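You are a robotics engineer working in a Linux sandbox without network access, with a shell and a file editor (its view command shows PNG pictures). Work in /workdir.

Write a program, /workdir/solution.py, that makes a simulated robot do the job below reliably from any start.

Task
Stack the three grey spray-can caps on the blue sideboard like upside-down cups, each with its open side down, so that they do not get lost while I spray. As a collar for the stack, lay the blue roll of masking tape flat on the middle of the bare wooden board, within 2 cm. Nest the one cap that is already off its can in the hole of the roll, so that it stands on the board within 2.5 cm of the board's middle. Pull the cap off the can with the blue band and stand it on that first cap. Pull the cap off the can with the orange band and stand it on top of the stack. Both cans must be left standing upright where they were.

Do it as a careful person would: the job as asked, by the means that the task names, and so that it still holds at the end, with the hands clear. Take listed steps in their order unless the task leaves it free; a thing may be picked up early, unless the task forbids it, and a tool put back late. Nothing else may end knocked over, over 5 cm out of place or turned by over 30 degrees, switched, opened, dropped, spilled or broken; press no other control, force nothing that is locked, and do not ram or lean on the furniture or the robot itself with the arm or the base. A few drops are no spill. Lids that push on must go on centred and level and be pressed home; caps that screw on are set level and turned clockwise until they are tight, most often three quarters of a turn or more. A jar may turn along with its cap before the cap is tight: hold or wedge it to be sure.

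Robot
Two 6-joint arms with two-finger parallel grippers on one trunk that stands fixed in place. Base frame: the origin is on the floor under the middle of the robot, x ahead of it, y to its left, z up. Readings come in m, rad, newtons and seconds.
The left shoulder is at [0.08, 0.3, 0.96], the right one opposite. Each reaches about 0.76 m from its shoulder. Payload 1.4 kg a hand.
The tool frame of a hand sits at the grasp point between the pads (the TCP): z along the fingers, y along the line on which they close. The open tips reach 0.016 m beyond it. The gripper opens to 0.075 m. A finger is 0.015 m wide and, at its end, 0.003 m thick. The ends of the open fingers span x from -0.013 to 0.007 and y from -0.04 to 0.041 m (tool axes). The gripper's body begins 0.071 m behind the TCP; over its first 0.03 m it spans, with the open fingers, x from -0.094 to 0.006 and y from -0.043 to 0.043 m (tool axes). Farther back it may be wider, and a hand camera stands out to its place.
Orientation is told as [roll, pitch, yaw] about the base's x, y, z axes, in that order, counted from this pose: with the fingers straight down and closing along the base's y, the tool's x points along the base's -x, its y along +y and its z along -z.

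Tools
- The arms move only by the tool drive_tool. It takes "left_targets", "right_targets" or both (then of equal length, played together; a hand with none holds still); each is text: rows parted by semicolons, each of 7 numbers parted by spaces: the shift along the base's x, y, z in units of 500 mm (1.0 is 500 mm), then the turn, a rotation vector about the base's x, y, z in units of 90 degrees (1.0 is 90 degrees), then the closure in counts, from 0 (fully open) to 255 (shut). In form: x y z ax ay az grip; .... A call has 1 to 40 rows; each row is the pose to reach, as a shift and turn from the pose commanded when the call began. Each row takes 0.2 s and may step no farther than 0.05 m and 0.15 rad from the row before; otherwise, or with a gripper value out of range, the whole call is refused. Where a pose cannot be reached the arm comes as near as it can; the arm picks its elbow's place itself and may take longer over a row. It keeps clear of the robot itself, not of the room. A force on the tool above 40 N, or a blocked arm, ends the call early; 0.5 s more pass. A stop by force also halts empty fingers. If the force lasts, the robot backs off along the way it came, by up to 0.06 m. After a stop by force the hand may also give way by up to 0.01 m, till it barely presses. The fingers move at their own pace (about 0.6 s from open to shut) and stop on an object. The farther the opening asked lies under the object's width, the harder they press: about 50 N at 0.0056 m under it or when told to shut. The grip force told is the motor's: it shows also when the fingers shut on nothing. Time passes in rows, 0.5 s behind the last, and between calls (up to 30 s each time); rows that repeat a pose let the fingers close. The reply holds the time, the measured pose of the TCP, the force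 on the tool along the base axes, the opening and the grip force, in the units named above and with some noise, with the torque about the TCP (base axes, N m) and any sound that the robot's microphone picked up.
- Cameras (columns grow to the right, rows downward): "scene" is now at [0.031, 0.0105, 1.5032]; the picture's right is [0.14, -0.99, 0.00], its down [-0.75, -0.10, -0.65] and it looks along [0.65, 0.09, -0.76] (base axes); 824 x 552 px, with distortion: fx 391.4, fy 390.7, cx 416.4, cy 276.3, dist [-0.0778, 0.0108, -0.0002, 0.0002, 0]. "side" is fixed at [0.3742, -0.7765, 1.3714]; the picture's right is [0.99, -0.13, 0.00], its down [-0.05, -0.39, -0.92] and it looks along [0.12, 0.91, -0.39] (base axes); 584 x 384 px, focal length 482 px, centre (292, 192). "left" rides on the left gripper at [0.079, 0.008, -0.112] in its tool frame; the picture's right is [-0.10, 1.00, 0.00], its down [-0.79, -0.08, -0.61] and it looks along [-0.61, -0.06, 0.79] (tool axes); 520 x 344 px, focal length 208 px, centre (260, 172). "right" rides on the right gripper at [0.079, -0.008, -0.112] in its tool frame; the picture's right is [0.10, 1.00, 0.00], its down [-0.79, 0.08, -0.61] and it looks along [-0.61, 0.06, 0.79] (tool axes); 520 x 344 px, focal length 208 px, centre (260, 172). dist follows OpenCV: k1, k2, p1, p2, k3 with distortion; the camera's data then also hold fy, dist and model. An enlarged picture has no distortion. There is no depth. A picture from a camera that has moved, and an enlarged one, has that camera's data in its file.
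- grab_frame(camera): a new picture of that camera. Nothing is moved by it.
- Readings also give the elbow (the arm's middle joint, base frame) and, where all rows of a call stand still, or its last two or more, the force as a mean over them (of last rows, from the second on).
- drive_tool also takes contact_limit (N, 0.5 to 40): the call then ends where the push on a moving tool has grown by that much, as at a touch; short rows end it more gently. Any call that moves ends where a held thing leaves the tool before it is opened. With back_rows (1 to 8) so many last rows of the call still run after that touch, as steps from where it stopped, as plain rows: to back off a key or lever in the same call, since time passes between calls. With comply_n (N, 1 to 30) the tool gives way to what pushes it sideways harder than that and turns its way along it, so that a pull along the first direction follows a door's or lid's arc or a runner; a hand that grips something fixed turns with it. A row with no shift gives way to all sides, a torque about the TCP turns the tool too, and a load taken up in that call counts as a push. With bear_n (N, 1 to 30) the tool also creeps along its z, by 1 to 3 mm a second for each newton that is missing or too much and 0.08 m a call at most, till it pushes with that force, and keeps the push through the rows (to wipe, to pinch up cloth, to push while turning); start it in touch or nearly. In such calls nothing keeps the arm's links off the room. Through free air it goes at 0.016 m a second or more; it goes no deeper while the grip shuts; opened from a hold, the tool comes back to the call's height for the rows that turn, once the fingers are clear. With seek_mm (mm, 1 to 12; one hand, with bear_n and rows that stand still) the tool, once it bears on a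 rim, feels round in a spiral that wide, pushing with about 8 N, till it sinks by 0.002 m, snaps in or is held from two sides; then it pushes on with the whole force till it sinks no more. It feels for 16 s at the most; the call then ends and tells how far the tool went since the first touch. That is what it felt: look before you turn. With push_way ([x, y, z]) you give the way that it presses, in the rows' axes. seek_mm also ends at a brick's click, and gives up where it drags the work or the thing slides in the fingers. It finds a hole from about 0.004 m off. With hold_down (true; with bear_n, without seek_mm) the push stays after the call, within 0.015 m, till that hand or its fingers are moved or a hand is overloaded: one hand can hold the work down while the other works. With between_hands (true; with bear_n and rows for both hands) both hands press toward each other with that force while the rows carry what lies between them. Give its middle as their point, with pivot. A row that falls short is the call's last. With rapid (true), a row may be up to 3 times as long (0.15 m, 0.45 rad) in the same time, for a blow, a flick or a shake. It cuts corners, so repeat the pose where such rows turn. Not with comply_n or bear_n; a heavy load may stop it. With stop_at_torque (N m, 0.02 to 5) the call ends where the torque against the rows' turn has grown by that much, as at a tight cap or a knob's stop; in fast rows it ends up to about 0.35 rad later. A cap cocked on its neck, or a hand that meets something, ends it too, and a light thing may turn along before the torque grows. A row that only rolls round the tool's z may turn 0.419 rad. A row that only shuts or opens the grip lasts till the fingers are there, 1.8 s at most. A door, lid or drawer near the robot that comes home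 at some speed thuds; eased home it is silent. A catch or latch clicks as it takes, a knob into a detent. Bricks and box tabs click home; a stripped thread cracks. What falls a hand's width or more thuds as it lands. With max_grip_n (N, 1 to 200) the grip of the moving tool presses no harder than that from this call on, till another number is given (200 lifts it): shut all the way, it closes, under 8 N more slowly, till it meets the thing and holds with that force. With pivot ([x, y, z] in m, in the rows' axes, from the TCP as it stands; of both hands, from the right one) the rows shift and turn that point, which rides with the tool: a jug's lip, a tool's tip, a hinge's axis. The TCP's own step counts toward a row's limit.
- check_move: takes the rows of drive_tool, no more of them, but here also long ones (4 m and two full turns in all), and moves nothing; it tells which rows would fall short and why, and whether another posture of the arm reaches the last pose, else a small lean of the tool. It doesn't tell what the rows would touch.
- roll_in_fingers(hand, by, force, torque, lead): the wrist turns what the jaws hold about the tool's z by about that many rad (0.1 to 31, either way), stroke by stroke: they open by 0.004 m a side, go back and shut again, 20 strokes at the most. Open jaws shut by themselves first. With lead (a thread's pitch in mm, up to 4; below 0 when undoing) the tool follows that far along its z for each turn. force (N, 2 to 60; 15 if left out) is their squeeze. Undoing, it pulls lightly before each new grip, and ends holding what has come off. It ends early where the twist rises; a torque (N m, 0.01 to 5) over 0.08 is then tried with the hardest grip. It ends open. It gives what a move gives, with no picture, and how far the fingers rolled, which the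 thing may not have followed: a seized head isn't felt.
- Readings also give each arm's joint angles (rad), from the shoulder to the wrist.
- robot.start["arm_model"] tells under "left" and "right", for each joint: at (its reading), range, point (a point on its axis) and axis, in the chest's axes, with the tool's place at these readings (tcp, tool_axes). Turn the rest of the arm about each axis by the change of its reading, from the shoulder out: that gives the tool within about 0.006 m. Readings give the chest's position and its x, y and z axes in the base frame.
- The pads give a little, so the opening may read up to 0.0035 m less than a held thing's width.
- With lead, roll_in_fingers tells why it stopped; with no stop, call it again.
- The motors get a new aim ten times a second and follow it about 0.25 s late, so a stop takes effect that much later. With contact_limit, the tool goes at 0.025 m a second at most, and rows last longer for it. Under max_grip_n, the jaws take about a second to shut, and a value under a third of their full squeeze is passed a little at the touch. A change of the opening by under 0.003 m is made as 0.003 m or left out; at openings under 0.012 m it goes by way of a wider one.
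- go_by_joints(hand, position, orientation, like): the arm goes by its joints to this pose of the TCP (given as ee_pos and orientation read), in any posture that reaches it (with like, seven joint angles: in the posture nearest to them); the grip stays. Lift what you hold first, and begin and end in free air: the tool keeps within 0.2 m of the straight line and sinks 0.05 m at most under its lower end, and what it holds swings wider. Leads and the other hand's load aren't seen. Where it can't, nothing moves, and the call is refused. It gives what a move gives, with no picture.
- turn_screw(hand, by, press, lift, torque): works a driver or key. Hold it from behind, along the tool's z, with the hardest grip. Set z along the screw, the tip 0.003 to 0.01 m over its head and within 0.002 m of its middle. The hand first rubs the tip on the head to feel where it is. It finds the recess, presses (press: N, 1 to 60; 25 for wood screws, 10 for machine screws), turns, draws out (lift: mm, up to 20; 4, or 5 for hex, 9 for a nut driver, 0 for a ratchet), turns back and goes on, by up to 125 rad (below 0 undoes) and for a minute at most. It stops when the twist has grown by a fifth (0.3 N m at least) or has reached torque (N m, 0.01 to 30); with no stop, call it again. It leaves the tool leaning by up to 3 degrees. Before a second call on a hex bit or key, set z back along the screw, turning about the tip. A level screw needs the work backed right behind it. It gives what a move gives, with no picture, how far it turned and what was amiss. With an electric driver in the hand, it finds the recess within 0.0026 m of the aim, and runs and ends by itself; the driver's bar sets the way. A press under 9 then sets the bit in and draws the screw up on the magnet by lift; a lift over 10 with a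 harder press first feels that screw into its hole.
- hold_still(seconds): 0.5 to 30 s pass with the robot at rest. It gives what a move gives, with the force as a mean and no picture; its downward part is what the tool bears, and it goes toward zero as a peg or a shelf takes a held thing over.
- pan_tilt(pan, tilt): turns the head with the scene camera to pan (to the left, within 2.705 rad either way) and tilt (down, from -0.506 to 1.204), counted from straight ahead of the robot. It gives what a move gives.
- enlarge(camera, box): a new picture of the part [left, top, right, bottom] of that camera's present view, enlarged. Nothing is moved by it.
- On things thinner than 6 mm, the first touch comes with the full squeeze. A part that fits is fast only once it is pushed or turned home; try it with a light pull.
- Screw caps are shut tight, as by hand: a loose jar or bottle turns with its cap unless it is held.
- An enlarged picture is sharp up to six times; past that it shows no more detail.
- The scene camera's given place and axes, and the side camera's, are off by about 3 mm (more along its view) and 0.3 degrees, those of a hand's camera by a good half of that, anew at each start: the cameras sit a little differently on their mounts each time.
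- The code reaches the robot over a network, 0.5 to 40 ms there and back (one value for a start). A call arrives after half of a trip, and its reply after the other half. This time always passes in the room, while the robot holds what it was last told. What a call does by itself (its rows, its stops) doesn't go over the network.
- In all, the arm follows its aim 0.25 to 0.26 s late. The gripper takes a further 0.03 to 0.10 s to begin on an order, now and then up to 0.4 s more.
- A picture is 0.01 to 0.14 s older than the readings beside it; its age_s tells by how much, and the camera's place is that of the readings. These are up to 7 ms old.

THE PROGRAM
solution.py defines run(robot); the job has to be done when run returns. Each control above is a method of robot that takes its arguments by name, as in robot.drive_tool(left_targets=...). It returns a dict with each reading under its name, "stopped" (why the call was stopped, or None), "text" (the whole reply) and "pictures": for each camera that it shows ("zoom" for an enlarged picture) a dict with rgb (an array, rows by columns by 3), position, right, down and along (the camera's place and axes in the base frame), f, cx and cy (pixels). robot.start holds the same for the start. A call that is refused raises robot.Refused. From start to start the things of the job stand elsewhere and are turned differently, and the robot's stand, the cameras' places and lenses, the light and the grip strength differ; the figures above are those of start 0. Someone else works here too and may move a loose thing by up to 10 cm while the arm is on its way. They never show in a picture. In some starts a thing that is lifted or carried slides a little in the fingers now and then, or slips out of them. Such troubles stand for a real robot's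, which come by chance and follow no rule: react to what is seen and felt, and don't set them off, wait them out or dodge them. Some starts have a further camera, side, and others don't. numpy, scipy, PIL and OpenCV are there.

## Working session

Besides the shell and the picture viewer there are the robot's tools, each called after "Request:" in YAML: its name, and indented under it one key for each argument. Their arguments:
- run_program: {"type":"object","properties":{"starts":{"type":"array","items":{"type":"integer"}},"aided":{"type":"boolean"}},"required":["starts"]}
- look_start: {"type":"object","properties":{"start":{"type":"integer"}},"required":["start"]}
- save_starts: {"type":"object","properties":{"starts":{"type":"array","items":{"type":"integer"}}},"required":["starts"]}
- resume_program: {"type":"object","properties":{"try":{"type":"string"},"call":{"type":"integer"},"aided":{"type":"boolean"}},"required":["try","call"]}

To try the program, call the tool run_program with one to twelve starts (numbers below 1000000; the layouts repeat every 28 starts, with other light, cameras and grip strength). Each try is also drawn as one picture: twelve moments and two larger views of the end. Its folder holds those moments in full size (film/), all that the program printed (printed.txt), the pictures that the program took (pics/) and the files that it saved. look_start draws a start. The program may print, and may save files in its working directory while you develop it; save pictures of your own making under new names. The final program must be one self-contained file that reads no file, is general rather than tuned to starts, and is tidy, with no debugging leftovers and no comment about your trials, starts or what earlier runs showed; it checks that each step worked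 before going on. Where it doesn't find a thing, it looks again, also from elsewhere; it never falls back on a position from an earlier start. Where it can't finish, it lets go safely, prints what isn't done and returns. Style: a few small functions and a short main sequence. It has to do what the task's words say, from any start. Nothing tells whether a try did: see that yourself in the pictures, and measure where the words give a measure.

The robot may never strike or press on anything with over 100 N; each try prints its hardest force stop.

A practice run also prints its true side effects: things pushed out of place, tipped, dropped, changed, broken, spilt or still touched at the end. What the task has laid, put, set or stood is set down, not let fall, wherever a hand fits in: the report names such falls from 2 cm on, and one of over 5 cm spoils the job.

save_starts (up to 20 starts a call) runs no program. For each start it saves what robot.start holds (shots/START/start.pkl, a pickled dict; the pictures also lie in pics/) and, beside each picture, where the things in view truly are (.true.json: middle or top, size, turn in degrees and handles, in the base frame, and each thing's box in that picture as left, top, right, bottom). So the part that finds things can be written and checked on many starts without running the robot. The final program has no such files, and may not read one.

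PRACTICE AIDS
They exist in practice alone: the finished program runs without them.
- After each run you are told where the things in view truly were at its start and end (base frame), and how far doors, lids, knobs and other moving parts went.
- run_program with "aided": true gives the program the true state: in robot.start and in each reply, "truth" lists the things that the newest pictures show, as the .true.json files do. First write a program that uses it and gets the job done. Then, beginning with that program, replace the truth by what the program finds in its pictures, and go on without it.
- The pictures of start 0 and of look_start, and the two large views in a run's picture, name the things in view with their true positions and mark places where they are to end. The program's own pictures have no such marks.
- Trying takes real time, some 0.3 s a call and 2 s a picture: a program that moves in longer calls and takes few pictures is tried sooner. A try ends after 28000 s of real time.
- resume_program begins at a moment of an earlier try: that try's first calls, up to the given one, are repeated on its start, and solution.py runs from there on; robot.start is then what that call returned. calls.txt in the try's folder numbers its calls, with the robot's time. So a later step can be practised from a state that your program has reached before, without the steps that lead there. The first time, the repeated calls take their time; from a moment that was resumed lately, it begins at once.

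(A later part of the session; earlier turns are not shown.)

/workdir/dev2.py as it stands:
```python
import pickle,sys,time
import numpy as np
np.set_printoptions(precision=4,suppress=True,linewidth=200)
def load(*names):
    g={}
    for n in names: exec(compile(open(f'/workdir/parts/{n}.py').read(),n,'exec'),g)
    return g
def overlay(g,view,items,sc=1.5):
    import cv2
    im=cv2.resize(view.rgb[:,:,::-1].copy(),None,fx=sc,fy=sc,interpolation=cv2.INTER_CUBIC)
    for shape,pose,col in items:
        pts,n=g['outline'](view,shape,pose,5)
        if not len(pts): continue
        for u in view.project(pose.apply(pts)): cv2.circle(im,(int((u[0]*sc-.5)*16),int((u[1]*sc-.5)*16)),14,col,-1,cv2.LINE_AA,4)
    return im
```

```bash
cd /workdir; cat parts/d_arm.py parts/e_plan.py
```

```text
# ---------------------------------------------------------------- the arms

UPPER_ARM, FOREARM = 0.264, 0.2522
LINK_RADII = [0.045, 0.045, 0.05, 0.038, 0.034, 0.035, 0.036, 0.038, 0.04, 0.042]
FINGER = [(-0.006, 0.012, -0.059, 0.016), (-0.032, 0.012, -0.059, 0.016), (-0.058, 0.012, -0.059, 0.016),
          (-0.082, 0.012, -0.06, 0.016), (-0.003, 0.008, -0.032, 0.012), (-0.028, 0.008, -0.034, 0.012),
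          (-0.001, 0.003, -0.01, 0.009), (-0.017, 0.003, -0.01, 0.009), (-0.002, 0, 0.008, 0.009)]
JOINT_DOUBT = np.array([0.015, 0.035, 0.035, 0.04, 0.04, 0.04])


def shoulder_axis(side):
    return np.array([0.06, 0.3 * side, 0.96])


def hand_balls(side, opening):
    """Balls (x, y, z, radius) in tool axes that cover, first, the camera, then the wrist and, last, the fingers."""
    balls = [(0.086, 0.009 * side, -0.122, 0.016), (-0.1, 0, -0.165, 0.04)]
    balls += [(x, 0.1 * x * side, -0.127, 0.008) for x in (0.008, 0.032, 0.056)]
    balls += [(-0.044, 0, z, 0.032) for z in (-0.115, -0.145, -0.175, -0.205)]
    balls += [(x, y, -0.085, 0.02) for x in (-0.012, -0.044, -0.076) for y in (-0.03, 0, 0.03)]
    return np.array(balls + [(x, way * (opening / 2 + y), z, r) for way in (-1, 1) for x, y, z, r in FINGER])


class Posture:
    """An arm at tool poses: its joints' angles, a point on each axis, these axes, and the reach that is left (m)."""

    def __init__(self, side, tool):
        x, y, z = (tool.R[..., i] for i in range(3))
        cross = tool.p - 0.0445 * x - 0.1655 * z
        out = unit(flat(cross - shoulder_axis(side)))
        across = np.cross(UP, out)
        link = unit(z - dot(z, across) * across)
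        swivel = np.cross(across, link)
        shoulder, wrist = shoulder_axis(side) + 0.02 * out, cross - 0.0746 * link
        span = norm(wrist - shoulder)[..., None]

        def lean(v):
            return np.arctan2(dot(v, out), v[..., 2:])

        def corner(a, b, opposite):
            return np.arccos(np.clip((a ** 2 + b ** 2 - opposite ** 2) / (2 * a * b), -1, 1))

        rise = lean(wrist - shoulder) - corner(span, UPPER_ARM, FOREARM)
        bend = np.pi + 0.24 - corner(UPPER_ARM, FOREARM, span)
        pitch = lean(link) % (2 * np.pi) - rise - bend
        aside, roll = -np.arcsin(dot(z, across)), -np.arctan2(dot(swivel, y), dot(swivel, x))
        elbow = shoulder + UPPER_ARM * (np.sin(rise) * out + np.cos(rise) * UP)
        spare = [1.536 + rise, 3.054 - bend, 1.536 - abs(pitch), 1.53 - abs(aside), 2.06 - abs(roll)]
        self.angles = np.concatenate([np.arctan2(out[..., 1:2], out[..., :1]), rise, bend, pitch, aside, roll], -1)
        self.points = np.stack([shoulder - 0.02 * out, shoulder, elbow, wrist, cross, cross], -2)
        self.axes = np.stack([UP + 0 * z, across, across, across, swivel, z], -2)
        self.slack = np.minimum(UPPER_ARM + FOREARM - span, 0.1 * np.minimum.reduce(spare))[..., 0]


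def gap_to_posts(centres, radii, posts):
    centres, posts = centres.astype(np.float32)[..., None], posts.astype(np.float32).T
    aside = np.hypot(centres[..., 0, :] - posts[0], centres[..., 1, :] - posts[1]) - posts[2]
    above = centres[..., 2, :] - posts[3]
    gap = np.hypot(np.maximum(aside, 0), np.maximum(above, 0)) + np.minimum(np.maximum(aside, above), 0)
    return (gap.min(-1) - radii).min(-1)


def gap_to_balls(centres, radii, others, other_radii):
    squares = dot(centres, centres) + dot(others, others).T - 2 * centres @ others.T
    return ((np.sqrt(np.maximum(squares, 0)) - other_radii).min(-1) - radii).min(-1)


class Arm:
    """One arm. Its true pose is its reading, corrected by its joints' offsets and by its camera's last sight."""

    def __init__(self, robot, world, name):
        self.robot, self.world, self.name, self.side = robot, world, name, 1 if name == "left" else -1
        self.other = None
        self.note(robot.start)
        self.forget()
        self.command, self.width, self.mount = self.reading, OPEN, np.zeros(3)
        self.held = self.held_at = self.way = None

    def forget(self):
        self.offsets, self.certainty, self.correction = np.zeros(6), np.diag(JOINT_DOUBT ** -2), Pose()

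    def note(self, reply):
        R = Rotation.from_euler("xyz", reply[self.name + "_orientation"]).as_matrix() @ FLIP
        self.reading, self.opening = Pose(reply[self.name + "_ee_pos"], R), reply[self.name + "_opening"]
        self.joints, self.steered = reply[self.name + "_joint angles"], np.zeros((2, 6))

    def bent(self, tool, offsets):
        """The tool pose after small turns of the joints."""
        arm = Posture(self.side, tool)
        turns = offsets[:, None] * arm.axes
        return Pose(tool.p + np.cross(turns, tool.p[..., None, :] - arm.points).sum(-2), turn(turns.sum(-2)) @ tool.R)

    @property
    def pose(self):
        return self.bent(self.reading, self.offsets) * self.correction

    def read_as(self, tool):
        """The reading at which the tool truly has this pose."""
        return self.bent(tool * self.correction.inverse(), -self.offsets)

    def balls(self, tool):
        """Balls that cover the arm at the given tool poses, and the reach that is left there."""
        arm = Posture(self.side, self.read_as(tool))
        shoulder, elbow, wrist = (arm.points[..., i:i + 1, :] for i in (1, 2, 3))
        hand = hand_balls(self.side, self.width if self.held is None else self.opening)
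        centres = [shoulder + np.c_[[0.53, 0.76, 1]] * (elbow - shoulder),
                   wrist + np.c_[0:0.95:7j] * (elbow - wrist), tool.apply(hand[:, :3])]
        off_trunk = (centres[2][..., 0, ::2] - [0.17, 0.98]).max(-1)
        return np.concatenate(centres, -2), np.r_[LINK_RADII, hand[:, 3]], np.minimum(arm.slack, off_trunk)

    def unstretched(self, command):
        """The command, drawn back where it would straighten the elbow."""
        shoulder, wrist = Posture(self.side, command).points[[1, 3]]
        return command + unit(shoulder - wrist) * max(norm(wrist - shoulder) + 0.006 - UPPER_ARM - FOREARM, 0)

    def rows_to(self, commands, step):
        rows = [self.command]
        for command in map(self.unstretched, commands):
            way = max(norm(command.p - rows[-1].p), norm(rotvec(command.R @ rows[-1].R.T)) / 4)
            count = max(int(np.ceil(way / step)), 1)
            rows += list(rows[-1].toward(command, np.arange(1, count + 1) / count))
        return rows[1:]

    def row_text(self, row):
        numbers = np.r_[(row.p - self.command.p) / 0.5, rotvec(row.R @ self.command.R.T) / (np.pi / 2)]
        return " ".join(f"{v:.5f}" for v in numbers) + f" {round(255 * (1 - self.width / OPEN))}"

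    def follow(self, poses, step=0.03):
        """Moves the tool through the given true poses; the lead that bears a can grows with the reach."""
        lead = self.reading.inverse() * self.command if self.held in CANS else Pose()
        reach = [norm(flat(pose.p - shoulder_axis(self.side))) for pose in [self.pose, *poses]]
        leads = Pose().toward(lead, np.divide(reach[1:], reach[0]))
        drive({self: self.rows_to([self.read_as(pose) * lead for pose, lead in zip(poses, leads)], step)})
        if norm(self.miss(poses[-1])[0]) > 0.04:
            self.give_up()

    def give_up(self):
        """Takes the command back to where the arm has got to."""
        here, angles = self.reading, Rotation.from_matrix(self.reading.R @ FLIP).as_euler("xyz")
        try:
            self.note(self.robot.go_by_joints(hand=self.name, position=here.p.tolist(), orientation=angles.tolist(),
                                              like=list(self.joints)))
            self.command = here
        except self.robot.Refused:
            drive({self: self.rows_to([here], 0.02)})
        raise Trouble(f"the {self.name} arm did not get there")

    def shift(self, by, twist=np.zeros(3)):
        drive({self: self.rows_to([Pose(self.command.p + by, turn(twist) @ self.command.R)], 0.012)})

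    def steer(self, by, twist):
        """Leads the command on by the least turns of the joints; a joint that has stuck is led further."""
        arm, (angles, asked) = Posture(self.side, self.reading), self.steered
        effect = np.c_[np.cross(arm.axes, self.reading.p - arm.points) / 0.001, arm.axes / 0.015]
        turns = np.linalg.solve(effect @ effect.T + np.eye(6) / 0.02 ** 2, effect @ np.r_[by / 0.001, twist / 0.015])
        stuck = ((arm.angles - angles) * asked < 0.3 * asked ** 2) & (asked * turns > 0)
        drive({self: self.rows_to([self.bent(self.command, turns + stuck * np.clip(2 * turns, -0.004, 0.004))], 0.02)})
        self.steered = arm.angles, turns

    def miss(self, pose):
        """The shift and the turn that are still wanting to a pose."""
        return pose.p - self.pose.p, rotvec(pose.R @ self.pose.R.T)

    def settle(self, pose, tolerance):
        """Goes to a pose and leads the command on until the soft joints have followed."""
        for count in range(12):
            miss, twist = self.miss(pose)
            if norm(miss) < tolerance and norm(twist) < 0.025:
                return
            if norm(self.command.p - self.reading.p) > 0.04:
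                break
            (self.shift if count == 0 and norm(miss) > 0.014 else self.steer)(miss, twist)
        if norm(self.miss(pose)[0]) > 0.008:
            self.give_up()

    def touch_down(self, pose, seen=False):
        """Sinks to a pose; unless the ground there was seen, it goes on until the load stands by itself."""
        stalled, start, rest = 0, self.pose.p[2], None
        for _ in range(60):
            before, (miss, twist) = self.pose.p[2], self.miss(pose)
            if seen and -miss[2] < 0.002:
                return
            self.steer(flat(miss) - (0.002 if seen and -miss[2] < 0.007 else 0.003) * UP, twist)
            stalled = stalled + 1 if before - self.pose.p[2] < 0.0007 else 0
            push = self.reading.p[2] - self.command.p[2]
            if not (stalled and rest):
                rest = self.command if push > 0 else None
            near = -miss[2] < (0.004 if start - before > 0.003 else 0.001)
            if rest and ((stalled >= 2 and (near or push > 0.02)) or push > 0.035):
                return drive({self: self.rows_to([rest], 0.012)})
        raise Trouble(f"the {self.name} hand found nothing to stand its load on")

    def grip(self, width, force=200):
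        self.width = width
        drive({self: [self.command]}, max_grip_n=force)

    def calibrate(self):
        """Finds how the camera sits on its mount from where it shows the open fingers."""
        view = View(self.robot.grab_frame(camera=self.name), self.reading.inverse())
        seen, match = fit(view, FINGERS, Pose(), [0.003] * 3 + [1e-6] * 3,
                          lattice(np.eye(3), [0.005] * 3, [0.001] * 3))
        if match > 0.7:
            self.mount = -seen.p

    def view(self):
        view = View(self.robot.grab_frame(camera=self.name), self.pose * Pose(self.mount) * self.reading.inverse())
        tool, half = self.pose, self.opening / 2
        view.screen(tool.apply(np.array(list(product((-0.094, 0.01), (-0.05, 0.05), (-0.06, -0.1))))))
        for way in (-1, 1):
            finger = [(0.01, 0, 0.017), (-0.01, 0, 0.017), (0.01, 0.005, 0.017), (0.011, 0, -0.07),
                      (-0.06, 0, -0.06), (0.011, 0.028, -0.07), (0.011, 0.028, -0.05), (-0.06, 0.028, -0.06)]
            view.screen(tool.apply((np.array(finger) + [0, half, 0]) * [1, way, 1]),
                        lambda points, way=way: way * (points - tool.p) @ tool.R[:, 1] > half + 0.002)
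        return view

    def spot(self, view, shape, guess, span, doubt=FREE):
        ray = unit(guess.p + shape.middle - view.camera.p)
        across = unit(np.cross(ray, view.camera.R[:, 1]))
        grain = 0.009 * norm(guess.p + shape.middle - view.camera.p)
        shifts = lattice([across, np.cross(ray, across), ray], [span, span, 0.8 * span], [grain, grain, 4 * grain])
        return fit(view, shape, guess, doubt, shifts)

    def look_at(self, shape, pose, span, doubt=FREE):
        """Where a standing thing seems to be from this hand; a can shows too little of itself to tell its lean."""
        view = self.view()
        self.world.screen(view, shape, pose)
        if self.held:
            view.screen((self.pose * self.held_at).apply(self.held.hull))
        tall = shape.height > 2 * CAP_H
        seen, match = self.spot(view, shape, pose, span, UNTURNED if tall else doubt)
        if match < 0.55:
            match = fit(view, shape, seen, FREE)[1]
        if match < 0.55 or norm(seen.p - pose.p) > 1.5 * span or (tall and abs(seen.p - pose.p)[2] > 0.013):
            raise Trouble(f"the {self.name} hand does not see the thing where it was")
        return seen

    def learn(self, shape, pose):
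        """Improves the joints' offsets by a look at a thing that stands at a known place."""
        seen = self.look_at(shape, pose, 0.045)
        arm = Posture(self.side, self.reading)
        noise = np.array([0.004, 0.004, 0.004, 0.017, 0.017])
        effect = np.c_[np.cross(arm.axes, seen.p - arm.points), np.cross(arm.axes, UP)[:, :2]] / noise
        self.certainty += effect @ effect.T
        error = np.r_[pose.p - seen.p, (pose.R - seen.R)[:2, 2]]
        self.offsets += np.linalg.solve(self.certainty, effect @ (error / noise))

    def sight(self, shape, pose, span=0.012, doubt=FREE):
        """Corrects the arm's pose by a thing that stands at a known place; returns how far the tool was off."""
        seen, before = self.look_at(shape, pose, span, doubt), self.pose
        true = Pose(pose.p, swing(seen.R[:, 2], pose.R[:, 2])) * Pose(-seen.p) * before
        self.correction = self.correction * before.inverse() * true
        return norm(true.p - before.p)

    def check_hold(self):
        """Measures how the held cap or roll lies in the fingers."""
        if self.opening < self.way.holds[0]:
            raise Trouble(f"the {self.name} hand has lost what it held")
        shape, doubt = self.held, STEADY if self.held in CAPS[1:] else FREE
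        if shape in CAPS:
            across, squeeze = self.held_at.R[1], min(self.opening + 0.0004 - 2 * CAP_R, 0) / (2 * CAP_R)
            shape = Shape(shape.hull + squeeze * dot(shape.hull, across) * across)
        view, fits = self.view(), []
        for pivot in (0, 0.25, -0.25, 0.5, -0.5):
            guess = self.pose * Pose(R=turn(np.array([0, pivot, 0]))) * self.held_at
            fits.append(self.spot(view, shape, guess, 0.012, doubt))
            if fits[-1][1] > 0.65:
                break
        seen, match = best_fit(fits)
        if match < 0.55:
            raise Trouble(f"the {self.name} hand does not see what it holds")
        self.held_at = self.pose.inverse() * seen


def drive(moves, **options):
    """Plays rows of commanded poses for one arm or both."""
    arm = next(iter(moves))
    count = max(map(len, moves.values()))
    for first in range(0, count, 40):
        rows = {one: (rows + rows[-1:] * count)[first:min(first + 40, count)] for one, rows in moves.items()}
        reply = arm.robot.drive_tool(**{one.name + "_targets": "; ".join(map(one.row_text, rows[one])) for one in rows},
                                     **options)
        leads = {one: one.reading.inverse() * one.command for one in rows}
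        short = "out of reach" in reply["text"]
        for one in (arm, arm.other):
            one.note(reply)
            if "commanded pose is now the measured" in reply["text"]:
                one.command = one.reading
            elif one in rows:
                one.command = one.reading * leads[one] if short or reply["stopped"] else rows[one][-1]
        if reply["stopped"]:
            raise Trouble(reply["stopped"])
        if short:
            return

# ---------------------------------------------------------------- planning

def level_pose(numbers):
    """Tool poses from rows of x, y, z, yaw and tilt."""
    return Pose(numbers[..., :3], tool_axes(numbers[..., 3], numbers[..., 4]))


def level_numbers(pose):
    ahead = np.cross(pose.R[:, 1], UP)
    return np.r_[pose.p, np.arctan2(ahead[1], ahead[0]), np.arctan2(pose.R[:, 2] @ ahead, -pose.R[2, 2])]


def heading(arm, place):
    return np.arctan2(*(place - shoulder_axis(arm.side))[1::-1])


def backed(pose, back, up):
    """The tool pose, drawn back level along its fingers and lifted."""
    return pose + (up * UP - back * np.cross(pose.R[..., 1], UP))


def crowding(gap):
    """The cost of passing something this closely."""
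    return 30 * np.maximum(0.03 - gap, 0) + 200 * np.maximum(0.012 - gap, 0) + 1000 * np.maximum(-gap, 0)


def straining(slack):
    return 20 * np.maximum(0.05 - slack, 0) + 150 * np.maximum(0.028 - slack, 0) + 2000 * np.maximum(0.012 - slack, 0)


def pose_cost(arm, tool, posts, other=None, own=None):
    """How bad tool poses are for reach and room; own are posts that only the fingers may touch."""
    centres, radii, slack = arm.balls(tool)
    body, body_radii = centres[..., :-2 * len(FINGER), :], radii[:-2 * len(FINGER)]
    gaps = [gap_to_posts(centres, radii, posts), 3 * (body[..., 2] - body_radii - TABLE).min(-1)]
    if other is not None:
        gaps.append(gap_to_balls(centres, radii, *other))
    if own is not None:
        gaps.append(gap_to_posts(body, body_radii, own) + 0.012)
    return sum(map(crowding, gaps)) + straining(slack)


class Site:
    """A place at which a hand takes or leaves a thing, with the cost of each tilt and its best yaw."""

    def __init__(self, arm, grip, foot, posts, own=None, other=None, facing=None, leeway=60, stages=None, R=np.eye(3)):
        self.grip, self.foot, self.place = grip, foot, Pose(foot, R)
        turns = np.radians(np.arange(-leeway, leeway + 1, 5))
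        yaws = turns + (heading(arm, foot) if facing is None else facing)
        tool = self.place * grip.pose(yaws, grip.tilts[:, None])
        cost = np.maximum.reduce([pose_cost(arm, backed(tool, *stage), posts, other, own)
                                  for stage in [(0, 0), *(stages or grip.stages)]])
        cost += 0.4 * abs(turns - (0, 0, 0.45, -0.45)[arm.world.attempt % 4])
        self.costs, self.yaws = cost.min(1), yaws[cost.argmin(1)]

    def pose(self, choice):
        return self.place * self.grip.pose(self.yaws[choice], self.grip.tilts[choice])


def cheapest(plans):
    return min(plans, key=lambda plan: plan[0])


def agree_on(*sites):
    """The cost and the tool poses of the one tilt that suits all sites best."""
    grip = sites[0].grip
    costs = sum(site.costs for site in sites) + 0.5 * abs(grip.tilts - grip.best_tilt)
    return costs.min(), [site.pose(costs.argmin()) for site in sites]


class Grip:
    """How a thing is held: the TCP's height over its foot and its offset from its axis, and the way in."""

    def __init__(self, height, tilts, best_tilt, stages, aside=0.0, back=0.0, force=200, width=OPEN, shut=0.0,
                 holds=(0.05, 0.07)):
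        self.height, self.aside, self.back, self.stages = height, aside, back, stages
        self.tilts, self.best_tilt = np.radians(np.arange(tilts[0], tilts[1] + 1, 2)), np.radians(best_tilt)
        self.force, self.width, self.shut, self.holds = force, width, shut, holds

    def pose(self, yaw, tilt):
        R = tool_axes(yaw, tilt)
        return backed(Pose(self.aside * R[..., 1], R), self.back, self.height)


def passage_cost(arm, numbers):
    """How bad it is to pass through poses, for the arm and for what it holds."""
    tool, posts = level_pose(numbers), arm.world.posts()
    cost = pose_cost(arm, tool, posts, arm.other.balls(arm.other.pose)[:2]) + crowding(tool.p[..., 2] - TABLE - 0.02)
    if arm.held:
        ends = [ring(arm.held.radius - 0.01, height, 8) for height in (0.01, arm.held.height - 0.01)]
        load = (tool * arm.held_at).apply(np.vstack(ends))
        cost += crowding(gap_to_posts(load, 0.012, posts)) + crowding(load[..., 2].min(-1) - TABLE - 0.005)
    return cost


def improve_stops(arm, stops, random):
    """Shifts the stops between the ends of a way at random, as long as that makes it better."""
    spread = np.array([0.08, 0.08, 0.08, 0.25, 0 if arm.held else 0.15])
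    for scale in (1, 1, 0.6, 0.4, 0.25, 0.15):
        ways = np.repeat(stops[None], 60, 0)
        ways[1:, 1:-1] += scale * spread * random.normal(size=(59, 2, 5)) * (random.random((59, 2, 5)) < 0.6)
        legs = np.diff(ways, axis=1)
        cost = passage_cost(arm, ways[:, :-1, None] + np.c_[0.125:1:8j] * legs[:, :, None])
        stops = ways[(norm(legs * [1, 1, 1, 0.15, 0.15]) * (1 + 10 * cost.mean(2))).sum(1).argmin()]
    return stops


def route(arm, goal, random=np.random.default_rng(0)):
    """Tool poses that lead to the goal round all things and the other arm."""
    start, end = level_numbers(arm.pose), level_numbers(goal)
    for height, share in [(0, 0.25), (0.15, 0.1), (0.06, 0.25), (0.25, 0), (0, 0.33)]:
        stops = start + np.c_[[0, share, 1 - share, 1]] * (end - start)
        stops[1:3, 2] = np.maximum(stops[1:3, 2], min(start[2], end[2]) + height)
        stops = improve_stops(arm, stops, random)
        numbers = np.vstack([np.linspace(a, b, int(norm((b - a) * [1, 1, 1, 0.25, 0.25]) / 0.024) + 1, endpoint=False)
                             for a, b in zip(stops, stops[1:])] + [end])
        cost = passage_cost(arm, numbers)
        if cost.max() < max(cost[0], min(cost[-1], 10)) + 1.2:
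            return list(level_pose(numbers[1:-1])) + [goal]
    raise Trouble(f"there is no clear way for the {arm.name} arm")


def travel(arm, goal, step=0.03):
    """Takes the hand elsewhere, where its camera's last sight no longer holds."""
    arm.correction = Pose()
    arm.follow(route(arm, goal), step)
```

```bash
cd /workdir; cat parts/b_vision.py; cat build.sh; cat stub_slip.py; cat stub_main.py; cat lg.sh
```

```text
# ---------------------------------------------------------------- seeing

class Shape:
    """A convex body over its foot, with circles round its side (belts) and on its ends (mouths), or a set of wires.

    Only what lies between the heights shown counts; collar is where the roll lies round or under a cap."""

    def __init__(self, hull, belts=(), mouths=(), wires=(), shown=(-1, 1), collar=None):
        self.hull, self.belts, self.mouths, self.wires = hull, belts, mouths, wires
        self.shown, self.collar = shown, collar
        self.radius, self.height = norm(hull[:, :2]).max(), hull[:, 2].max()
        self.middle = np.clip(shown, 0, self.height).mean() * UP

    def post(self, foot):
        """The body as an upright cylinder: x, y, radius and top."""
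        return np.array([[*foot[:2], self.radius, foot[2] + self.height]])

    def bottom(self, pose):
        return pose.apply(self.hull)[:, 2].min()

    def hides(self, points, eye):
        """Which points lie in or behind the body, taken as a round post; all are counted from its foot."""
        rays = points - eye
        enter = np.maximum((self.height - eye[2]) / np.minimum(rays[:, 2:], -1e-6), 0)
        nearest = np.clip(-dot(flat(rays), eye) / dot(flat(rays), rays), enter, 1)
        return (enter[:, 0] < 1) & (norm(flat(eye + nearest * rays)) < self.radius + 0.002)


def tipped(quarters):
    """A cap's own frame, counted from the spot that it rests on, after quarter turns that tip its top toward x."""
    R = turn(np.array([0, quarters * np.pi / 2, 0]))
    pose = Pose(-flat(R @ CAP.middle), R)
    return pose + -CAP.bottom(pose) * UP


CAP_PROFILE = [(0.0327, 0)] + [(0.0276 + 0.0046 * np.cos(a), CAP_H - 0.0046 * (1 - np.sin(a)))
                               for a in np.radians([0, 30, 60, 90])]
CAP = Shape(lathe(CAP_PROFILE))
CAPS = [CAP] + [Shape(pose.apply(CAP.hull), mouths=[(0.0318, pose * Pose(R=FLIP))]) for pose in map(tipped, (1, 2, 3))]
UPTURNED, LYING = CAPS[2:]
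CAP_TOP = Shape(CAP.hull, shown=(0.012, 1))
CAN = Shape(lathe([(0.0325, 0)] + [(r, z + CAN_RIM) for r, z in CAP_PROFILE]), belts=[(0.0327, CAN_RIM)])
BARE_CAN = Shape(lathe([(0.0325, 0), (0.0325, CAN_RIM), (0.008, CAN_H)]))
CAN_BODY = Shape(CAN.hull, shown=(-1, CAN_RIM - 0.004))
CAN_TOP = Shape(CAN.hull, CAN.belts, shown=(CAN_RIM - 0.01, 1))
BARE_TOP = Shape(lathe([(0.0325, 0), (0.0325, CAN_RIM)]), shown=(CAN_RIM - 0.05, 1))
CANS = (CAN, BARE_CAN)
TAPE = Shape(lathe([(TAPE_R, 0), (TAPE_R, TAPE_H)]), mouths=[(0.041, Pose(TAPE_H * UP))])
BOARD = Shape(np.array([[*(BOARD_HALF * (x, y)), z] for x in (-1, 1) for y in (-1, 1) for z in (0, BOARD_H)]))
FINGER_EDGES = [[(-0.0371, 0, -0.03), (-0.0135, 0, 0.006)], [(0.0075, 0.0019, 0.013), (0.0075, 0.0053, -0.006)],
                [(0.0075, 0.0077, -0.016), (0.0075, 0.0178, -0.04)]]
FINGER_WIRES = [np.add(edge, [0, OPEN / 2, 0]) * [1, way, 1] for edge in FINGER_EDGES for way in (-1, 1)]
FINGERS = Shape(np.vstack(FINGER_WIRES), wires=FINGER_WIRES)


class View:
    """A picture with its camera; moved is a known correction of the camera's place."""

    def __init__(self, reply, moved=Pose()):
        picture, = reply["pictures"].values()
        axes = np.array([picture["right"], picture["down"], picture["along"]], float).T
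        self.camera = moved * Pose(picture["position"], axes)
        self.f = np.array([picture["f"], picture.get("fy", picture["f"])])
        self.centre = np.array([picture["cx"], picture["cy"]])
        self.dist = picture.get("dist", np.zeros(5))
        self.rgb = np.asarray(picture["rgb"])
        self.size = np.array(self.rgb.shape[1::-1])
        lab = cv2.cvtColor(self.rgb.astype(np.float32) / 255, cv2.COLOR_RGB2Lab)
        self.lab = cv2.GaussianBlur(lab * np.float32([1, 2, 2]), (0, 0), 1.0)
        self.screens = []

    def project(self, points):
        d = (points - self.camera.p) @ self.camera.R
        q = np.clip(d[..., :2] / np.maximum(d[..., 2:], 0.01), -4, 4)
        r2 = np.minimum(dot(q, q), 2.5)
        return q * (1 + self.dist[0] * r2 + self.dist[1] * r2 ** 2) * self.f + self.centre

    def read(self, image, pixels):
        """Values of an image of this view's size at any array of pixels."""
        at = (pixels - 0.5).astype(np.float32).reshape(-1, pixels.shape[-2], 2)
        values = np.concatenate([cv2.remap(image, at[i:i + 30000], None, cv2.INTER_LINEAR,
                                           borderMode=cv2.BORDER_REPLICATE) for i in range(0, len(at), 30000)])
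        return values.reshape(pixels.shape[:-1] + image.shape[2:])

    def lightness(self, points, percentiles=50):
        return np.percentile(self.read(self.lab, self.project(points))[:, 0], percentiles)

    def silhouette(self, points, grow=2):
        mask = np.zeros(self.rgb.shape[:2], np.uint8)
        cv2.fillConvexPoly(mask, cv2.convexHull(self.project(points).astype(np.int32)), 1)
        return cv2.dilate(mask, np.ones((2 * grow + 1,) * 2, np.uint8))

    def screen(self, corners, covers=lambda points: True):
        """Notes a convex body that hides what it overlaps in the picture."""
        mask = self.silhouette(corners)
        self.screens.append(lambda points: (self.read(mask, self.project(points)) > 0) & covers(points))

    def screen_by(self, shape, pose):
        """Notes an upright round thing, which hides what lies in it or behind it."""
        self.screens.append(lambda points: shape.hides(points - pose.p, self.camera.p - pose.p))

    def shows(self, points):
        pixels = self.project(points)
        seen = ((pixels > 4) & (pixels < self.size - 4)).all(-1)
        for hides in self.screens:
            seen &= ~hides(points)
        return seen

    def grain(self):
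        """The direction of edges as cosine and sine of twice the angle; short where there is no edge."""
        gx, gy = (cv2.Sobel(self.lab, -1, *order) / 8 for order in ((1, 0), (0, 1)))
        xx, yy, xy = (cv2.GaussianBlur((a * b).sum(2), (0, 0), 0.8) for a, b in ((gx, gx), (gy, gy), (gx, gy)))
        return np.dstack([xx - yy, 2 * xy]) / (xx + yy + 1.0)[..., None]


def resample(view, pose, loop, step):
    """Evenly spaced points on a closed line of a body, with the line's normals in the picture."""
    loop = np.vstack([loop, loop[:1]])
    pixels = view.project(pose.apply(loop))
    length = np.r_[0, np.cumsum(norm(np.diff(pixels, axis=0)) + 1e-9)]
    at = np.arange(step / 2, length[-1], step)
    i = np.searchsorted(length, at) - 1
    depth = np.maximum((pose.apply(loop) - view.camera.p) @ view.camera.R[:, 2], 0.01)
    a, b = (length[i + 1] - at) / depth[i], (at - length[i]) / depth[i + 1]
    points = (a[:, None] * loop[i] + b[:, None] * loop[i + 1]) / (a + b)[:, None]
    return points, unit(pixels[i + 1] - pixels[i])[:, ::-1] * [1, -1]


def outline(view, shape, pose, step=3):
    """The points of a body at which the view should show an edge, and the edge's normals."""
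    eye = pose.inverse().apply(view.camera.p[None])[0]
    order = cv2.convexHull(view.project(pose.apply(shape.hull)).astype(np.float32), returnPoints=False)[:, 0]
    parts = [resample(view, pose, loop, step) for loop in shape.wires or [shape.hull[order]]]
    parts += [resample(view, pose, end.apply(ring(r, 0)), step) for r, end in shape.mouths
              if (eye - end.p) @ end.R[:, 2] > 0.01]
    for r, z in shape.belts:
        points, normals = resample(view, pose, ring(r, z), step)
        near = points[:, :2] @ eye[:2] > 1.5 * r * r
        parts.append((points[near], normals[near]))
    points, normals = (np.vstack(part) for part in zip(*parts))
    seen = view.shows(pose.apply(points)) & (points[:, 2] > shape.shown[0]) & (points[:, 2] < shape.shown[1])
    if shape.collar is None:
        return points[seen], normals[seen]
    seen &= ~TAPE.hides(points - shape.collar, eye - shape.collar)
    more, more_normals = outline(view, TAPE, pose * Pose(shape.collar), step)
    clear = ~shape.hides(more + shape.collar, eye)
    return np.vstack([points[seen], more[clear] + shape.collar]), np.vstack([normals[seen], more_normals[clear]])


def doubled(normals):
    return np.c_[normals[:, 0] ** 2 - normals[:, 1] ** 2, 2 * normals[:, 0] * normals[:, 1]]


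def find_edges(view, pixels, normals, reach):
    """How far along each normal the best edge lies, and how strong it is."""
    s = np.arange(-reach - 1, reach + 1.01, 0.5)
    colours = view.read(view.lab, pixels[:, None] + s[:, None] * normals[:, None])
    slope, s = norm(colours[:, 4:] - colours[:, :-4]), s[2:-2]
    peak = np.zeros_like(slope)
    peak[:, 1:-1] = (slope[:, 1:-1] >= slope[:, :-2]) & (slope[:, 1:-1] >= slope[:, 2:])
    worth = peak * slope / (slope + 4) * np.exp(-(s / reach) ** 2)
    k, i = np.clip(worth.argmax(1), 1, len(s) - 2), np.arange(len(pixels))
    a, b, c = slope[i, k - 1], slope[i, k], slope[i, k + 1]
    return s[k] + 0.25 * np.clip((a - c) / np.minimum(a - 2 * b + c, -1e-6), -2, 2), b * peak[i, k]


def nudge(shape, pose, change):
    """The pose after a shift and a turn about the body's middle."""
    R = turn(change[3:]) @ pose.R
    return Pose(pose.p + change[:3] + (pose.R - R) @ shape.middle, R)


def refine(view, shape, guess, doubt, shift):
    """Draws the shifted outline onto the nearest edges; doubt is how unsure each of the six freedoms is."""
    change = np.r_[shift, 0, 0, 0] / doubt
    for reach in (6, 5, 4, 3, 3, 2, 2):
        points, normals = outline(view, shape, nudge(shape, guess, change * doubt))
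        if len(points) < 20:
            break

        def along_normals(x):
            return dot(view.project(nudge(shape, guess, x * doubt).apply(points)), normals)[:, 0]

        pixels = view.project(nudge(shape, guess, change * doubt).apply(points))
        gaps, strength = find_edges(view, pixels, normals, reach)
        J = np.array([(along_normals(change + 0.01 * e) - along_normals(change)) / 0.01 for e in np.eye(6)]).T
        step = np.zeros(6)
        for _ in range(4):
            weight = strength ** 2 / (strength ** 2 + 6) / (1 + ((gaps - J @ step) / (reach / 4)) ** 2)
            step = np.linalg.solve(J.T @ (J * weight[:, None]) + np.eye(6), J.T @ (weight * gaps) - change)
        change += step
    return nudge(shape, guess, change * doubt)


def agreement(view, shape, pose, grain):
    """The share of the outline that lies on edges of the right direction."""
    points, normals = outline(view, shape, pose)
    if len(points) < 30:
        return 0.0
    pixels = view.project(pose.apply(points))
    gaps, strength = find_edges(view, pixels, normals, 3)
    parallel = dot(view.read(grain, pixels), doubled(normals))[:, 0]
    return np.mean((abs(gaps) < 1.2) & (strength > 1.5) & (parallel > 0.25))


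def fit(view, shape, guess, doubt, shifts=np.zeros((1, 3))):
    """The pose of a body near a guess and how well it agrees with the picture; shifts are tried first."""
    def worth(result):
        return result[1] - 4 * norm(result[0].p - guess.p)

    grain = view.grain()
    points, normals = outline(view, shape, guess, step=6)
    if len(points) < 15:
        return guess, 0.0
    points = guess.apply(points).astype(np.float32)
    score = np.concatenate([(view.read(grain, view.project(points + some[:, None])) * doubled(normals)).sum((1, 2))
                            for some in np.array_split(shifts, len(shifts) // 3000 + 1)])
    score = score / len(points) - 2 * norm(shifts)
    found = []
    for _ in range(4):
        shift = shifts[score.argmax()]
        score[norm(shifts - shift) < 0.006] = -np.inf
        pose = refine(view, shape, guess, np.array(doubt), shift)
        found.append((pose, agreement(view, shape, pose, grain)))
        if worth(found[-1]) > 0.85 or np.isinf(score).all():
            break
    return max(found, key=worth)


def best_fit(fits):
    return max(fits, key=lambda result: result[1])


def lattice(axes, spans, steps):
    """Shifts within a span each way along the given axes."""
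    grid = np.meshgrid(*[np.arange(-round(span / step), round(span / step) + 1) * step
                         for span, step in zip(spans, steps)])
    return np.stack(grid, -1).reshape(-1, len(spans)) @ np.array(axes, float)

#!/bin/bash
cd /workdir
python3 - <<'PY'
import glob
head='"""Stacks three spray-can caps in a roll of tape on the wooden board, with two soft arms guided by their cameras."""\n'
open('solution.py','w').write(head+'\n'.join(open(f).read().rstrip('\n')+'\n' for f in sorted(glob.glob('parts/*.py'))))
PY
python3 -c "import solution" && wc -l solution.py && awk 'length>120' solution.py | wc -l
"""dev only: the whole job, with caps let fall on purpose"""
import sys; sys.path.insert(0,'/workdir')
import harness, numpy as np, time, os
def run(robot):
    g,robot=harness.build(robot);g['LOG'][0]=0
    say=g['say'];rng=np.random.default_rng(int(time.time()*1000)%2**31+os.getpid());left=[3]
    def drop(arm,why):
        left[0]-=1;say('Thrown',why,arm.name,arm.pose.p.round(3))
        w=arm.width;arm.grip(0.075);arm.grip(w,arm.way.force)
    pull0=g['pull_apart']
    def pull_apart(holder,puller):
        pull0(holder,puller)
        if left[0]>0 and rng.random()<0.6:
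            puller.shift(np.r_[rng.normal(size=2)*0.012,0.02]);drop(puller,'at the can')
    g['pull_apart']=pull_apart
    f0=g['Arm'].follow
    def follow(self,poses,step=0.03):
        if self.held is g['CAP'] and self.way is not g['TIPPED_GRIP'] and left[0]>0 and len(poses)>4 and rng.random()<0.3:
            f0(self,poses[:rng.integers(2,len(poses))],step);drop(self,'on the way')
            raise g['Trouble']('the held thing left the tool')
        f0(self,poses,step)
    g['Arm'].follow=follow
    t0=g['tip_over']
    def tip_over(arms,world,cap):
        say('Tip',g['CAPS'].index(world.loose[cap]),cap.p.round(3),round(float(np.degrees(np.arctan2(cap.R[1,0],cap.R[0,0])))));t0(arms,world,cap)
    g['tip_over']=tip_over
    g['run'](robot)
import sys; sys.path.insert(0,'/workdir')
import harness
def run(robot):
    g,robot=harness.build(robot)
    g['run'](robot)
#!/bin/bash
# lg.sh run from to [grep -v pattern]
awk -v a=$2 -v b=$3 '{n=substr($1,2)+0} n>=a && n<=b' runs/$1/log.txt | grep -v TRUTH | grep -vE "${4:-zzzz}" | cut -c1-${5:-170}
```

```bash
cd /workdir; cat harness.py | head -120; ls runs/060_start3; grep -n "Tip\|Thrown\|Setback\|thud" runs/060_start3/log.txt | cut -c1-200
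```

```text
"""dev only: builds the module from parts and logs what it does"""
import glob,pickle,time,numpy as np,cv2,os
from dev2 import overlay
np.set_printoptions(precision=4,suppress=True,linewidth=200)
def build(robot,verbose=True):
    g={}
    for f in sorted(glob.glob('/workdir/parts/*.py')): exec(compile(open(f).read(),f,'exec'),g)
    os.makedirs('fits',exist_ok=True)
    class R:
        Refused=robot.Refused;start=robot.start;n=0;truth=None;seen=None;known=[];t=0;last=None
        def __getattr__(s,name):
            def call(**k):
                r=getattr(robot,name)(**k);R.n+=1;R.t=r.get('time',R.t);R.last=r
                if r.get('truth'):
                    R.truth=r['truth'];T=things(R)
                    if T!=R.seen:
                        new=[t for t in T if t not in R.known];R.known+=new;R.seen=T
                        if new:say('    T',*new)
                if r.get('stopped'):say('STOP',r['stopped'])
                for l in r['text'].split('\n'):
                    if 'out of reach' in l or 'short' in l: say('SHORT',l[:150])
                    if 'sound' in l or 'heard' in l: say('SOUND',l)
                return r
            return call
    log=open('log.txt','w')
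    def say(*a):
        print('#%d %.0fs'%(R.n,R.t),*a,flush=True,file=log)
        if a[0] in('STOP','TROUBLE') or a[0][:3] in('Set','The') or a[0][0] in 'TN' and a[0]!='TRUTH' or a[0]=='SOUND' and 'pop' not in a[1]:print('#%d'%R.n,*[str(x)[:110] for x in a])
    names={id(v):k for k,v in g.items() if isinstance(v,g['Shape'])}
    names.update({id(s):'TIP%d'%(i+1) for i,s in enumerate(g['CAPS'][1:])})
    fit0=g['fit'];cnt=[0]
    def fit(view,shape,guess,doubt,*a):
        pose,q=fit0(view,shape,guess,doubt,*a);cnt[0]+=1
        tilt=np.degrees(np.arccos(min(1,pose.R[:,2]@guess.R[:,2])))
        say('  fit',names.get(id(shape),'held' if shape.collar is None else 'pile'),'scene' if view.camera.p[2]>1.3 else 'hand',pose.p.round(4),'d',((pose.p-guess.p)*1e3).round(1),'tilt %.1f q %.2f'%(tilt,q))
        cv2.imwrite('fits/%03d_%03d.jpg'%(R.n,cnt[0]),overlay(g,view,[(shape,guess,(0,0,255)),(shape,pose,(0,255,0))],1.0 if view.size[0]>600 else 1.5))
        return pose,q
    g['fit']=fit
    def wrap(name):
        f=g[name]
        def w(*a,**k):
            say('>',name,*[getattr(x,'name',x) for x in a if isinstance(x,(str,g['Arm']))]);return f(*a,**k)
        g[name]=w
    for n in('shut_on','take_bearings','lay_tape','stack_cap','stack_loose_cap','park','let_go','uncap','pull','set_down','stand_up','recover','carry_can','plan_pull','pull_apart','put_aside','move_can','clear_away','stand_can','hover','tip_over'):
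        if n in g: wrap(n)
    A=g['Arm'];s0=A.settle;g0=A.grip
    def settle(self,pose,*a,**k):
        n=R.n;s0(self,pose,*a,**k)
        say('  settle',self.name[0],pose.p.round(3),'yt',np.degrees(g['level_numbers'](pose)[3:]).round(0),'calls',R.n-n,'miss',((self.pose.p-pose.p)*1e3).round(1),'lead',((self.command.p-self.reading.p)*1e3).round(0),'slack %d'%(self.balls(pose)[2]*1e3))
    def grip(self,*a,**k):
        g0(self,*a,**k);say('  grip',self.name[0],a,'->',self.opening,R.last[self.name+'_grasp_force'])
    t0=A.touch_down
    def touch_down(self,pose,*a,**k):
        n=R.n;t0(self,pose,*a,**k)
        say('  down',self.name[0],'calls',R.n-n,'miss',((self.pose.p-pose.p)*1e3).round(1),'lead',((self.command.p-self.reading.p)*1e3).round(0),'F',R.last[self.name+'_ft_force'])
    A.touch_down=touch_down
    si0=A.sight
    def sight(self,*a,**k):
        r=si0(self,*a,**k)
        if len(a)>2: say('  corr',self.name[0],(self.correction.p*1e3).round(),np.degrees(g['rotvec'](self.correction.R)).round(1))
        return r
    A.sight=sight
    l0=A.learn
    def learn(self,*a):
        l0(self,*a);say('  offsets',self.name[0],np.degrees(self.offsets).round(1))
    A.learn=learn
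    r0=g['route']
    def route(arm,goal,*a):
        t=time.process_time();P=r0(arm,goal,*a);c=g['passage_cost'](arm,np.array([g['level_numbers'](p) for p in [arm.pose]+P]))
        say('  route',arm.name[0],goal.p.round(3),np.degrees(g['level_numbers'](goal)[3:]).round(),'n',len(P),'cost %.1f %.1f %.1f'%(c[0],c.max(),c[-1]),'cpu %.1f'%(time.process_time()-t));return P
    g['route']=route;g['print']=say
    d0=g['drive'];g['LOG']=[1]
    def drive(moves,**k):
        try: d0(moves,**k)
        finally:
          if g['LOG'][0] or len(moves)>1:
            for a in moves: say('    d',a.name[0],a.pose.p.round(4),'yt',np.degrees(g['level_numbers'](a.pose)[3:]).round(1),'lead',((a.command.p-a.reading.p)*1e3).round(0),np.degrees(g['rotvec'](a.command.R@a.reading.R.T)).round(1),'F',R.last.get(a.name+'_ft_force'),a.opening)
    g['drive']=drive
    i0=g['is_seated']
    def is_seated(arm,foot):
        c=arm.pose*arm.held_at;ok=i0(arm,foot);say('SEATED' if ok else 'Not seated',((c.p-foot)*1e3).round(1),np.degrees(np.arccos(c.R[2,2])).round(1));return ok
    g['is_seated']=is_seated
    A.settle=settle;A.grip=grip;g['say']=say;g['RR']=R
    W=g['World'];v0=W.survey
    def survey(self):
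        v0(self)
        if self.lost: return
        say('SURVEY board',self.board.p[:2],'tape',self.tape.p,'stack',[c.p for c in self.stack],'loose',[(c.p,g['CAPS'].index(s),round(float(np.degrees(np.arctan2(c.R[1,0],c.R[0,0]))))) for c,s in self.loose.items()],{k:(c.p[:2],bool(self.capped[k])) for k,c in self.cans.items()})
        v=self.view;im=v.rgb[:,:,::-1].copy();im[self.unexplained>0]//=2
        for x,y,r,top in self.clutter:
            a,b=v.project(np.array([[x,y,.8],[x,y,top]])).astype(int);cv2.line(im,tuple(a),tuple(b),(0,255,255),1);cv2.circle(im,tuple(a),2,(0,0,255),-1)
        cv2.imwrite('fits/%03d_survey.jpg'%R.n,im)
        if R.truth: say('TRUTH',things(R))
    W.survey=survey
    return g,R()
def things(R):
    t=R.truth;t=t['things'] if isinstance(t,dict) else t
    return [(x['name'][:6],x['centre'],x['tilt'])+((x['yaw'],) if x['tilt']>30 else ()) for x in t if x['name'] in('masking tape','bare sample board','lid','spray can')]
calls.txt
film
film.png
fits
log.txt
pics
printed.txt
solution.py
272:#203 251s Thrown at the can right [0.457 0.007 1.065]
274:#204 253s SOUND heard: thud
278:#205 254s Setback: the right hand has lost what it held.
409:#284 353s Tip 2 [ 0.478 -0.137  0.8  ] 0
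492:#334 423s Tip 3 [ 0.397 -0.085  0.8  ] 111
534:#388 506s SOUND heard: thud
645:#400 509s Setback: not all caps were found.
761:#411 541s Setback: not all caps were found.
873:#422 573s Setback: not all caps were found.
985:#433 610s Setback: not all caps were found.
1098:#444 643s Setback: not all caps were found.
1210:#455 680s Setback: not all caps were found.
1322:#466 719s Setback: not all caps were found.
1438:#477 757s Setback: not all caps were found.
1550:#488 794s Setback: not all caps were found.
```

```bash
cd /workdir; for s in 6 21 11; do echo == $s; grep -n "Tip\|Thrown\|Setback\|thud" runs/060_start$s/log.txt | cut -c1-200; cat runs/060_start$s/printed.txt | tail -12 | cut -c1-200; done
```

```text
== 6
289:#209 266s Thrown at the can right [ 0.431 -0.009  1.057]
293:#211 268s Setback: the right hand has lost what it held.
433:#245 341s SOUND heard: thud
501:#281 379s Tip 2 [ 0.403 -0.04   0.8  ] 0
581:#332 452s Tip 3 [ 0.428 -0.076  0.8  ] 67
780:#486 665s Thrown at the can left [ 0.515 -0.006  1.067]
782:#487 666s SOUND heard: thud
785:#488 667s Setback: the left hand has lost what it held.
1008:#556 782s Tip 2 [0.497 0.111 0.8  ] 0
1095:#614 888s Tip 3 [0.431 0.038 0.8  ] -62
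1201:#663 974s Tip 2 [0.429 0.082 0.8  ] 0
1282:#722 1067s Tip 3 [0.432 0.046 0.8  ] -61
1388:#784 1163s Tip 2 [0.433 0.082 0.8  ] 0
1468:#831 1243s Tip 3 [0.429 0.041 0.8  ] -61
1548:#887 1339s Tip 2 [0.436 0.078 0.8  ] 0
1631:#940 1414s Tip 3 [0.429 0.04  0.8  ] -56
#486 Thrown at the can left [ 0.515 -0.006  1.067]
#487 SOUND heard: thud
#488 Setback: the left hand has lost what it held.
#556 Tip 2 [0.497 0.111 0.8  ] 0
#614 Tip 3 [0.431 0.038 0.8  ] -62
#663 Tip 2 [0.429 0.082 0.8  ] 0
#722 Tip 3 [0.432 0.046 0.8  ] -61
#784 Tip 2 [0.433 0.082 0.8  ] 0
#831 Tip 3 [0.429 0.041 0.8  ] -61
#887 Tip 2 [0.436 0.078 0.8  ] 0
#940 Tip 3 [0.429 0.04  0.8  ] -56
#1099 The caps are stacked in the roll and both cans are in their places.
== 21
155:#115 159s Thrown on the way left [0.421 0.033 0.89 ]
160:#117 165s Setback: the held thing left the tool.
202:#128 177s Tip 3 [0.424 0.098 0.8  ] -73
351:#268 359s Setback: the can has slid in the fingers.
491:#385 509s Setback: the right arm did not get there.
677:#537 695s Thrown on the way left [0.402 0.028 1.052]
679:#538 696s SOUND heard: thud
682:#539 697s Setback: the held thing left the tool.
741:#583 770s Setback: the can has slid in the fingers.
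785:#600 787s Tip 2 [0.421 0.172 0.8  ] 0
872:#652 870s Tip 3 [ 0.412 -0.203  0.8  ] -104
891:#668 902s Setback: there is no clear way for the right arm.
955:#699 973s Tip 2 [0.407 0.119 0.8  ] 0
974:#720 1007s Setback: there is no clear way for the right arm.
1040:#752 1071s Tip 3 [ 0.41  -0.207  0.8  ] -102
1143:#795 1147s Tip 2 [ 0.411 -0.203  0.8  ] 0
1225:#844 1235s Tip 3 [0.487 0.035 0.8  ] -79
#538 SOUND heard: thud
#539 Setback: the held thing left the tool.
#583 Setback: the can has slid in the fingers.
#600 Tip 2 [0.421 0.172 0.8  ] 0
#652 Tip 3 [ 0.412 -0.203  0.8  ] -104
#668 Setback: there is no clear way for the right arm.
#699 Tip 2 [0.407 0.119 0.8  ] 0
#720 Setback: there is no clear way for the right arm.
#752 Tip 3 [ 0.41  -0.207  0.8  ] -102
#795 Tip 2 [ 0.411 -0.203  0.8  ] 0
#844 Tip 3 [0.487 0.035 0.8  ] -79
#951 The caps are stacked in the roll and both cans are in their places.
== 11
283:#223 281s Thrown at the can right [0.421 0.008 1.066]
285:#224 282s SOUND heard: thud
289:#225 283s Setback: the right hand has lost what it held.
437:#369 460s Thrown on the way left [ 0.541 -0.015  0.91 ]
442:#371 466s Setback: the held thing left the tool.
484:#382 479s Tip 2 [ 0.431 -0.058  0.8  ] 0
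566:#440 560s Tip 3 [0.414 0.002 0.8  ] 68
649:#522 679s Thrown on the way left [ 0.508 -0.011  0.913]
654:#524 685s Setback: the held thing left the tool.
672:#535 697s Tip 2 [0.38  0.047 0.8  ] 0
754:#597 776s Tip 3 [ 0.397 -0.164  0.8  ] -80
#223 Thrown at the can right [0.421 0.008 1.066]
#224 SOUND heard: thud
#225 Setback: the right hand has lost what it held.
#369 Thrown on the way left [ 0.541 -0.015  0.91 ]
#371 Setback: the held thing left the tool.
#382 Tip 2 [ 0.431 -0.058  0.8  ] 0
#440 Tip 3 [0.414 0.002 0.8  ] 68
#522 Thrown on the way left [ 0.508 -0.011  0.913]
#524 Setback: the held thing left the tool.
#535 Tip 2 [0.38  0.047 0.8  ] 0
#597 Tip 3 [ 0.397 -0.164  0.8  ] -80
#836 The caps are stacked in the roll and both cans are in their places.
```

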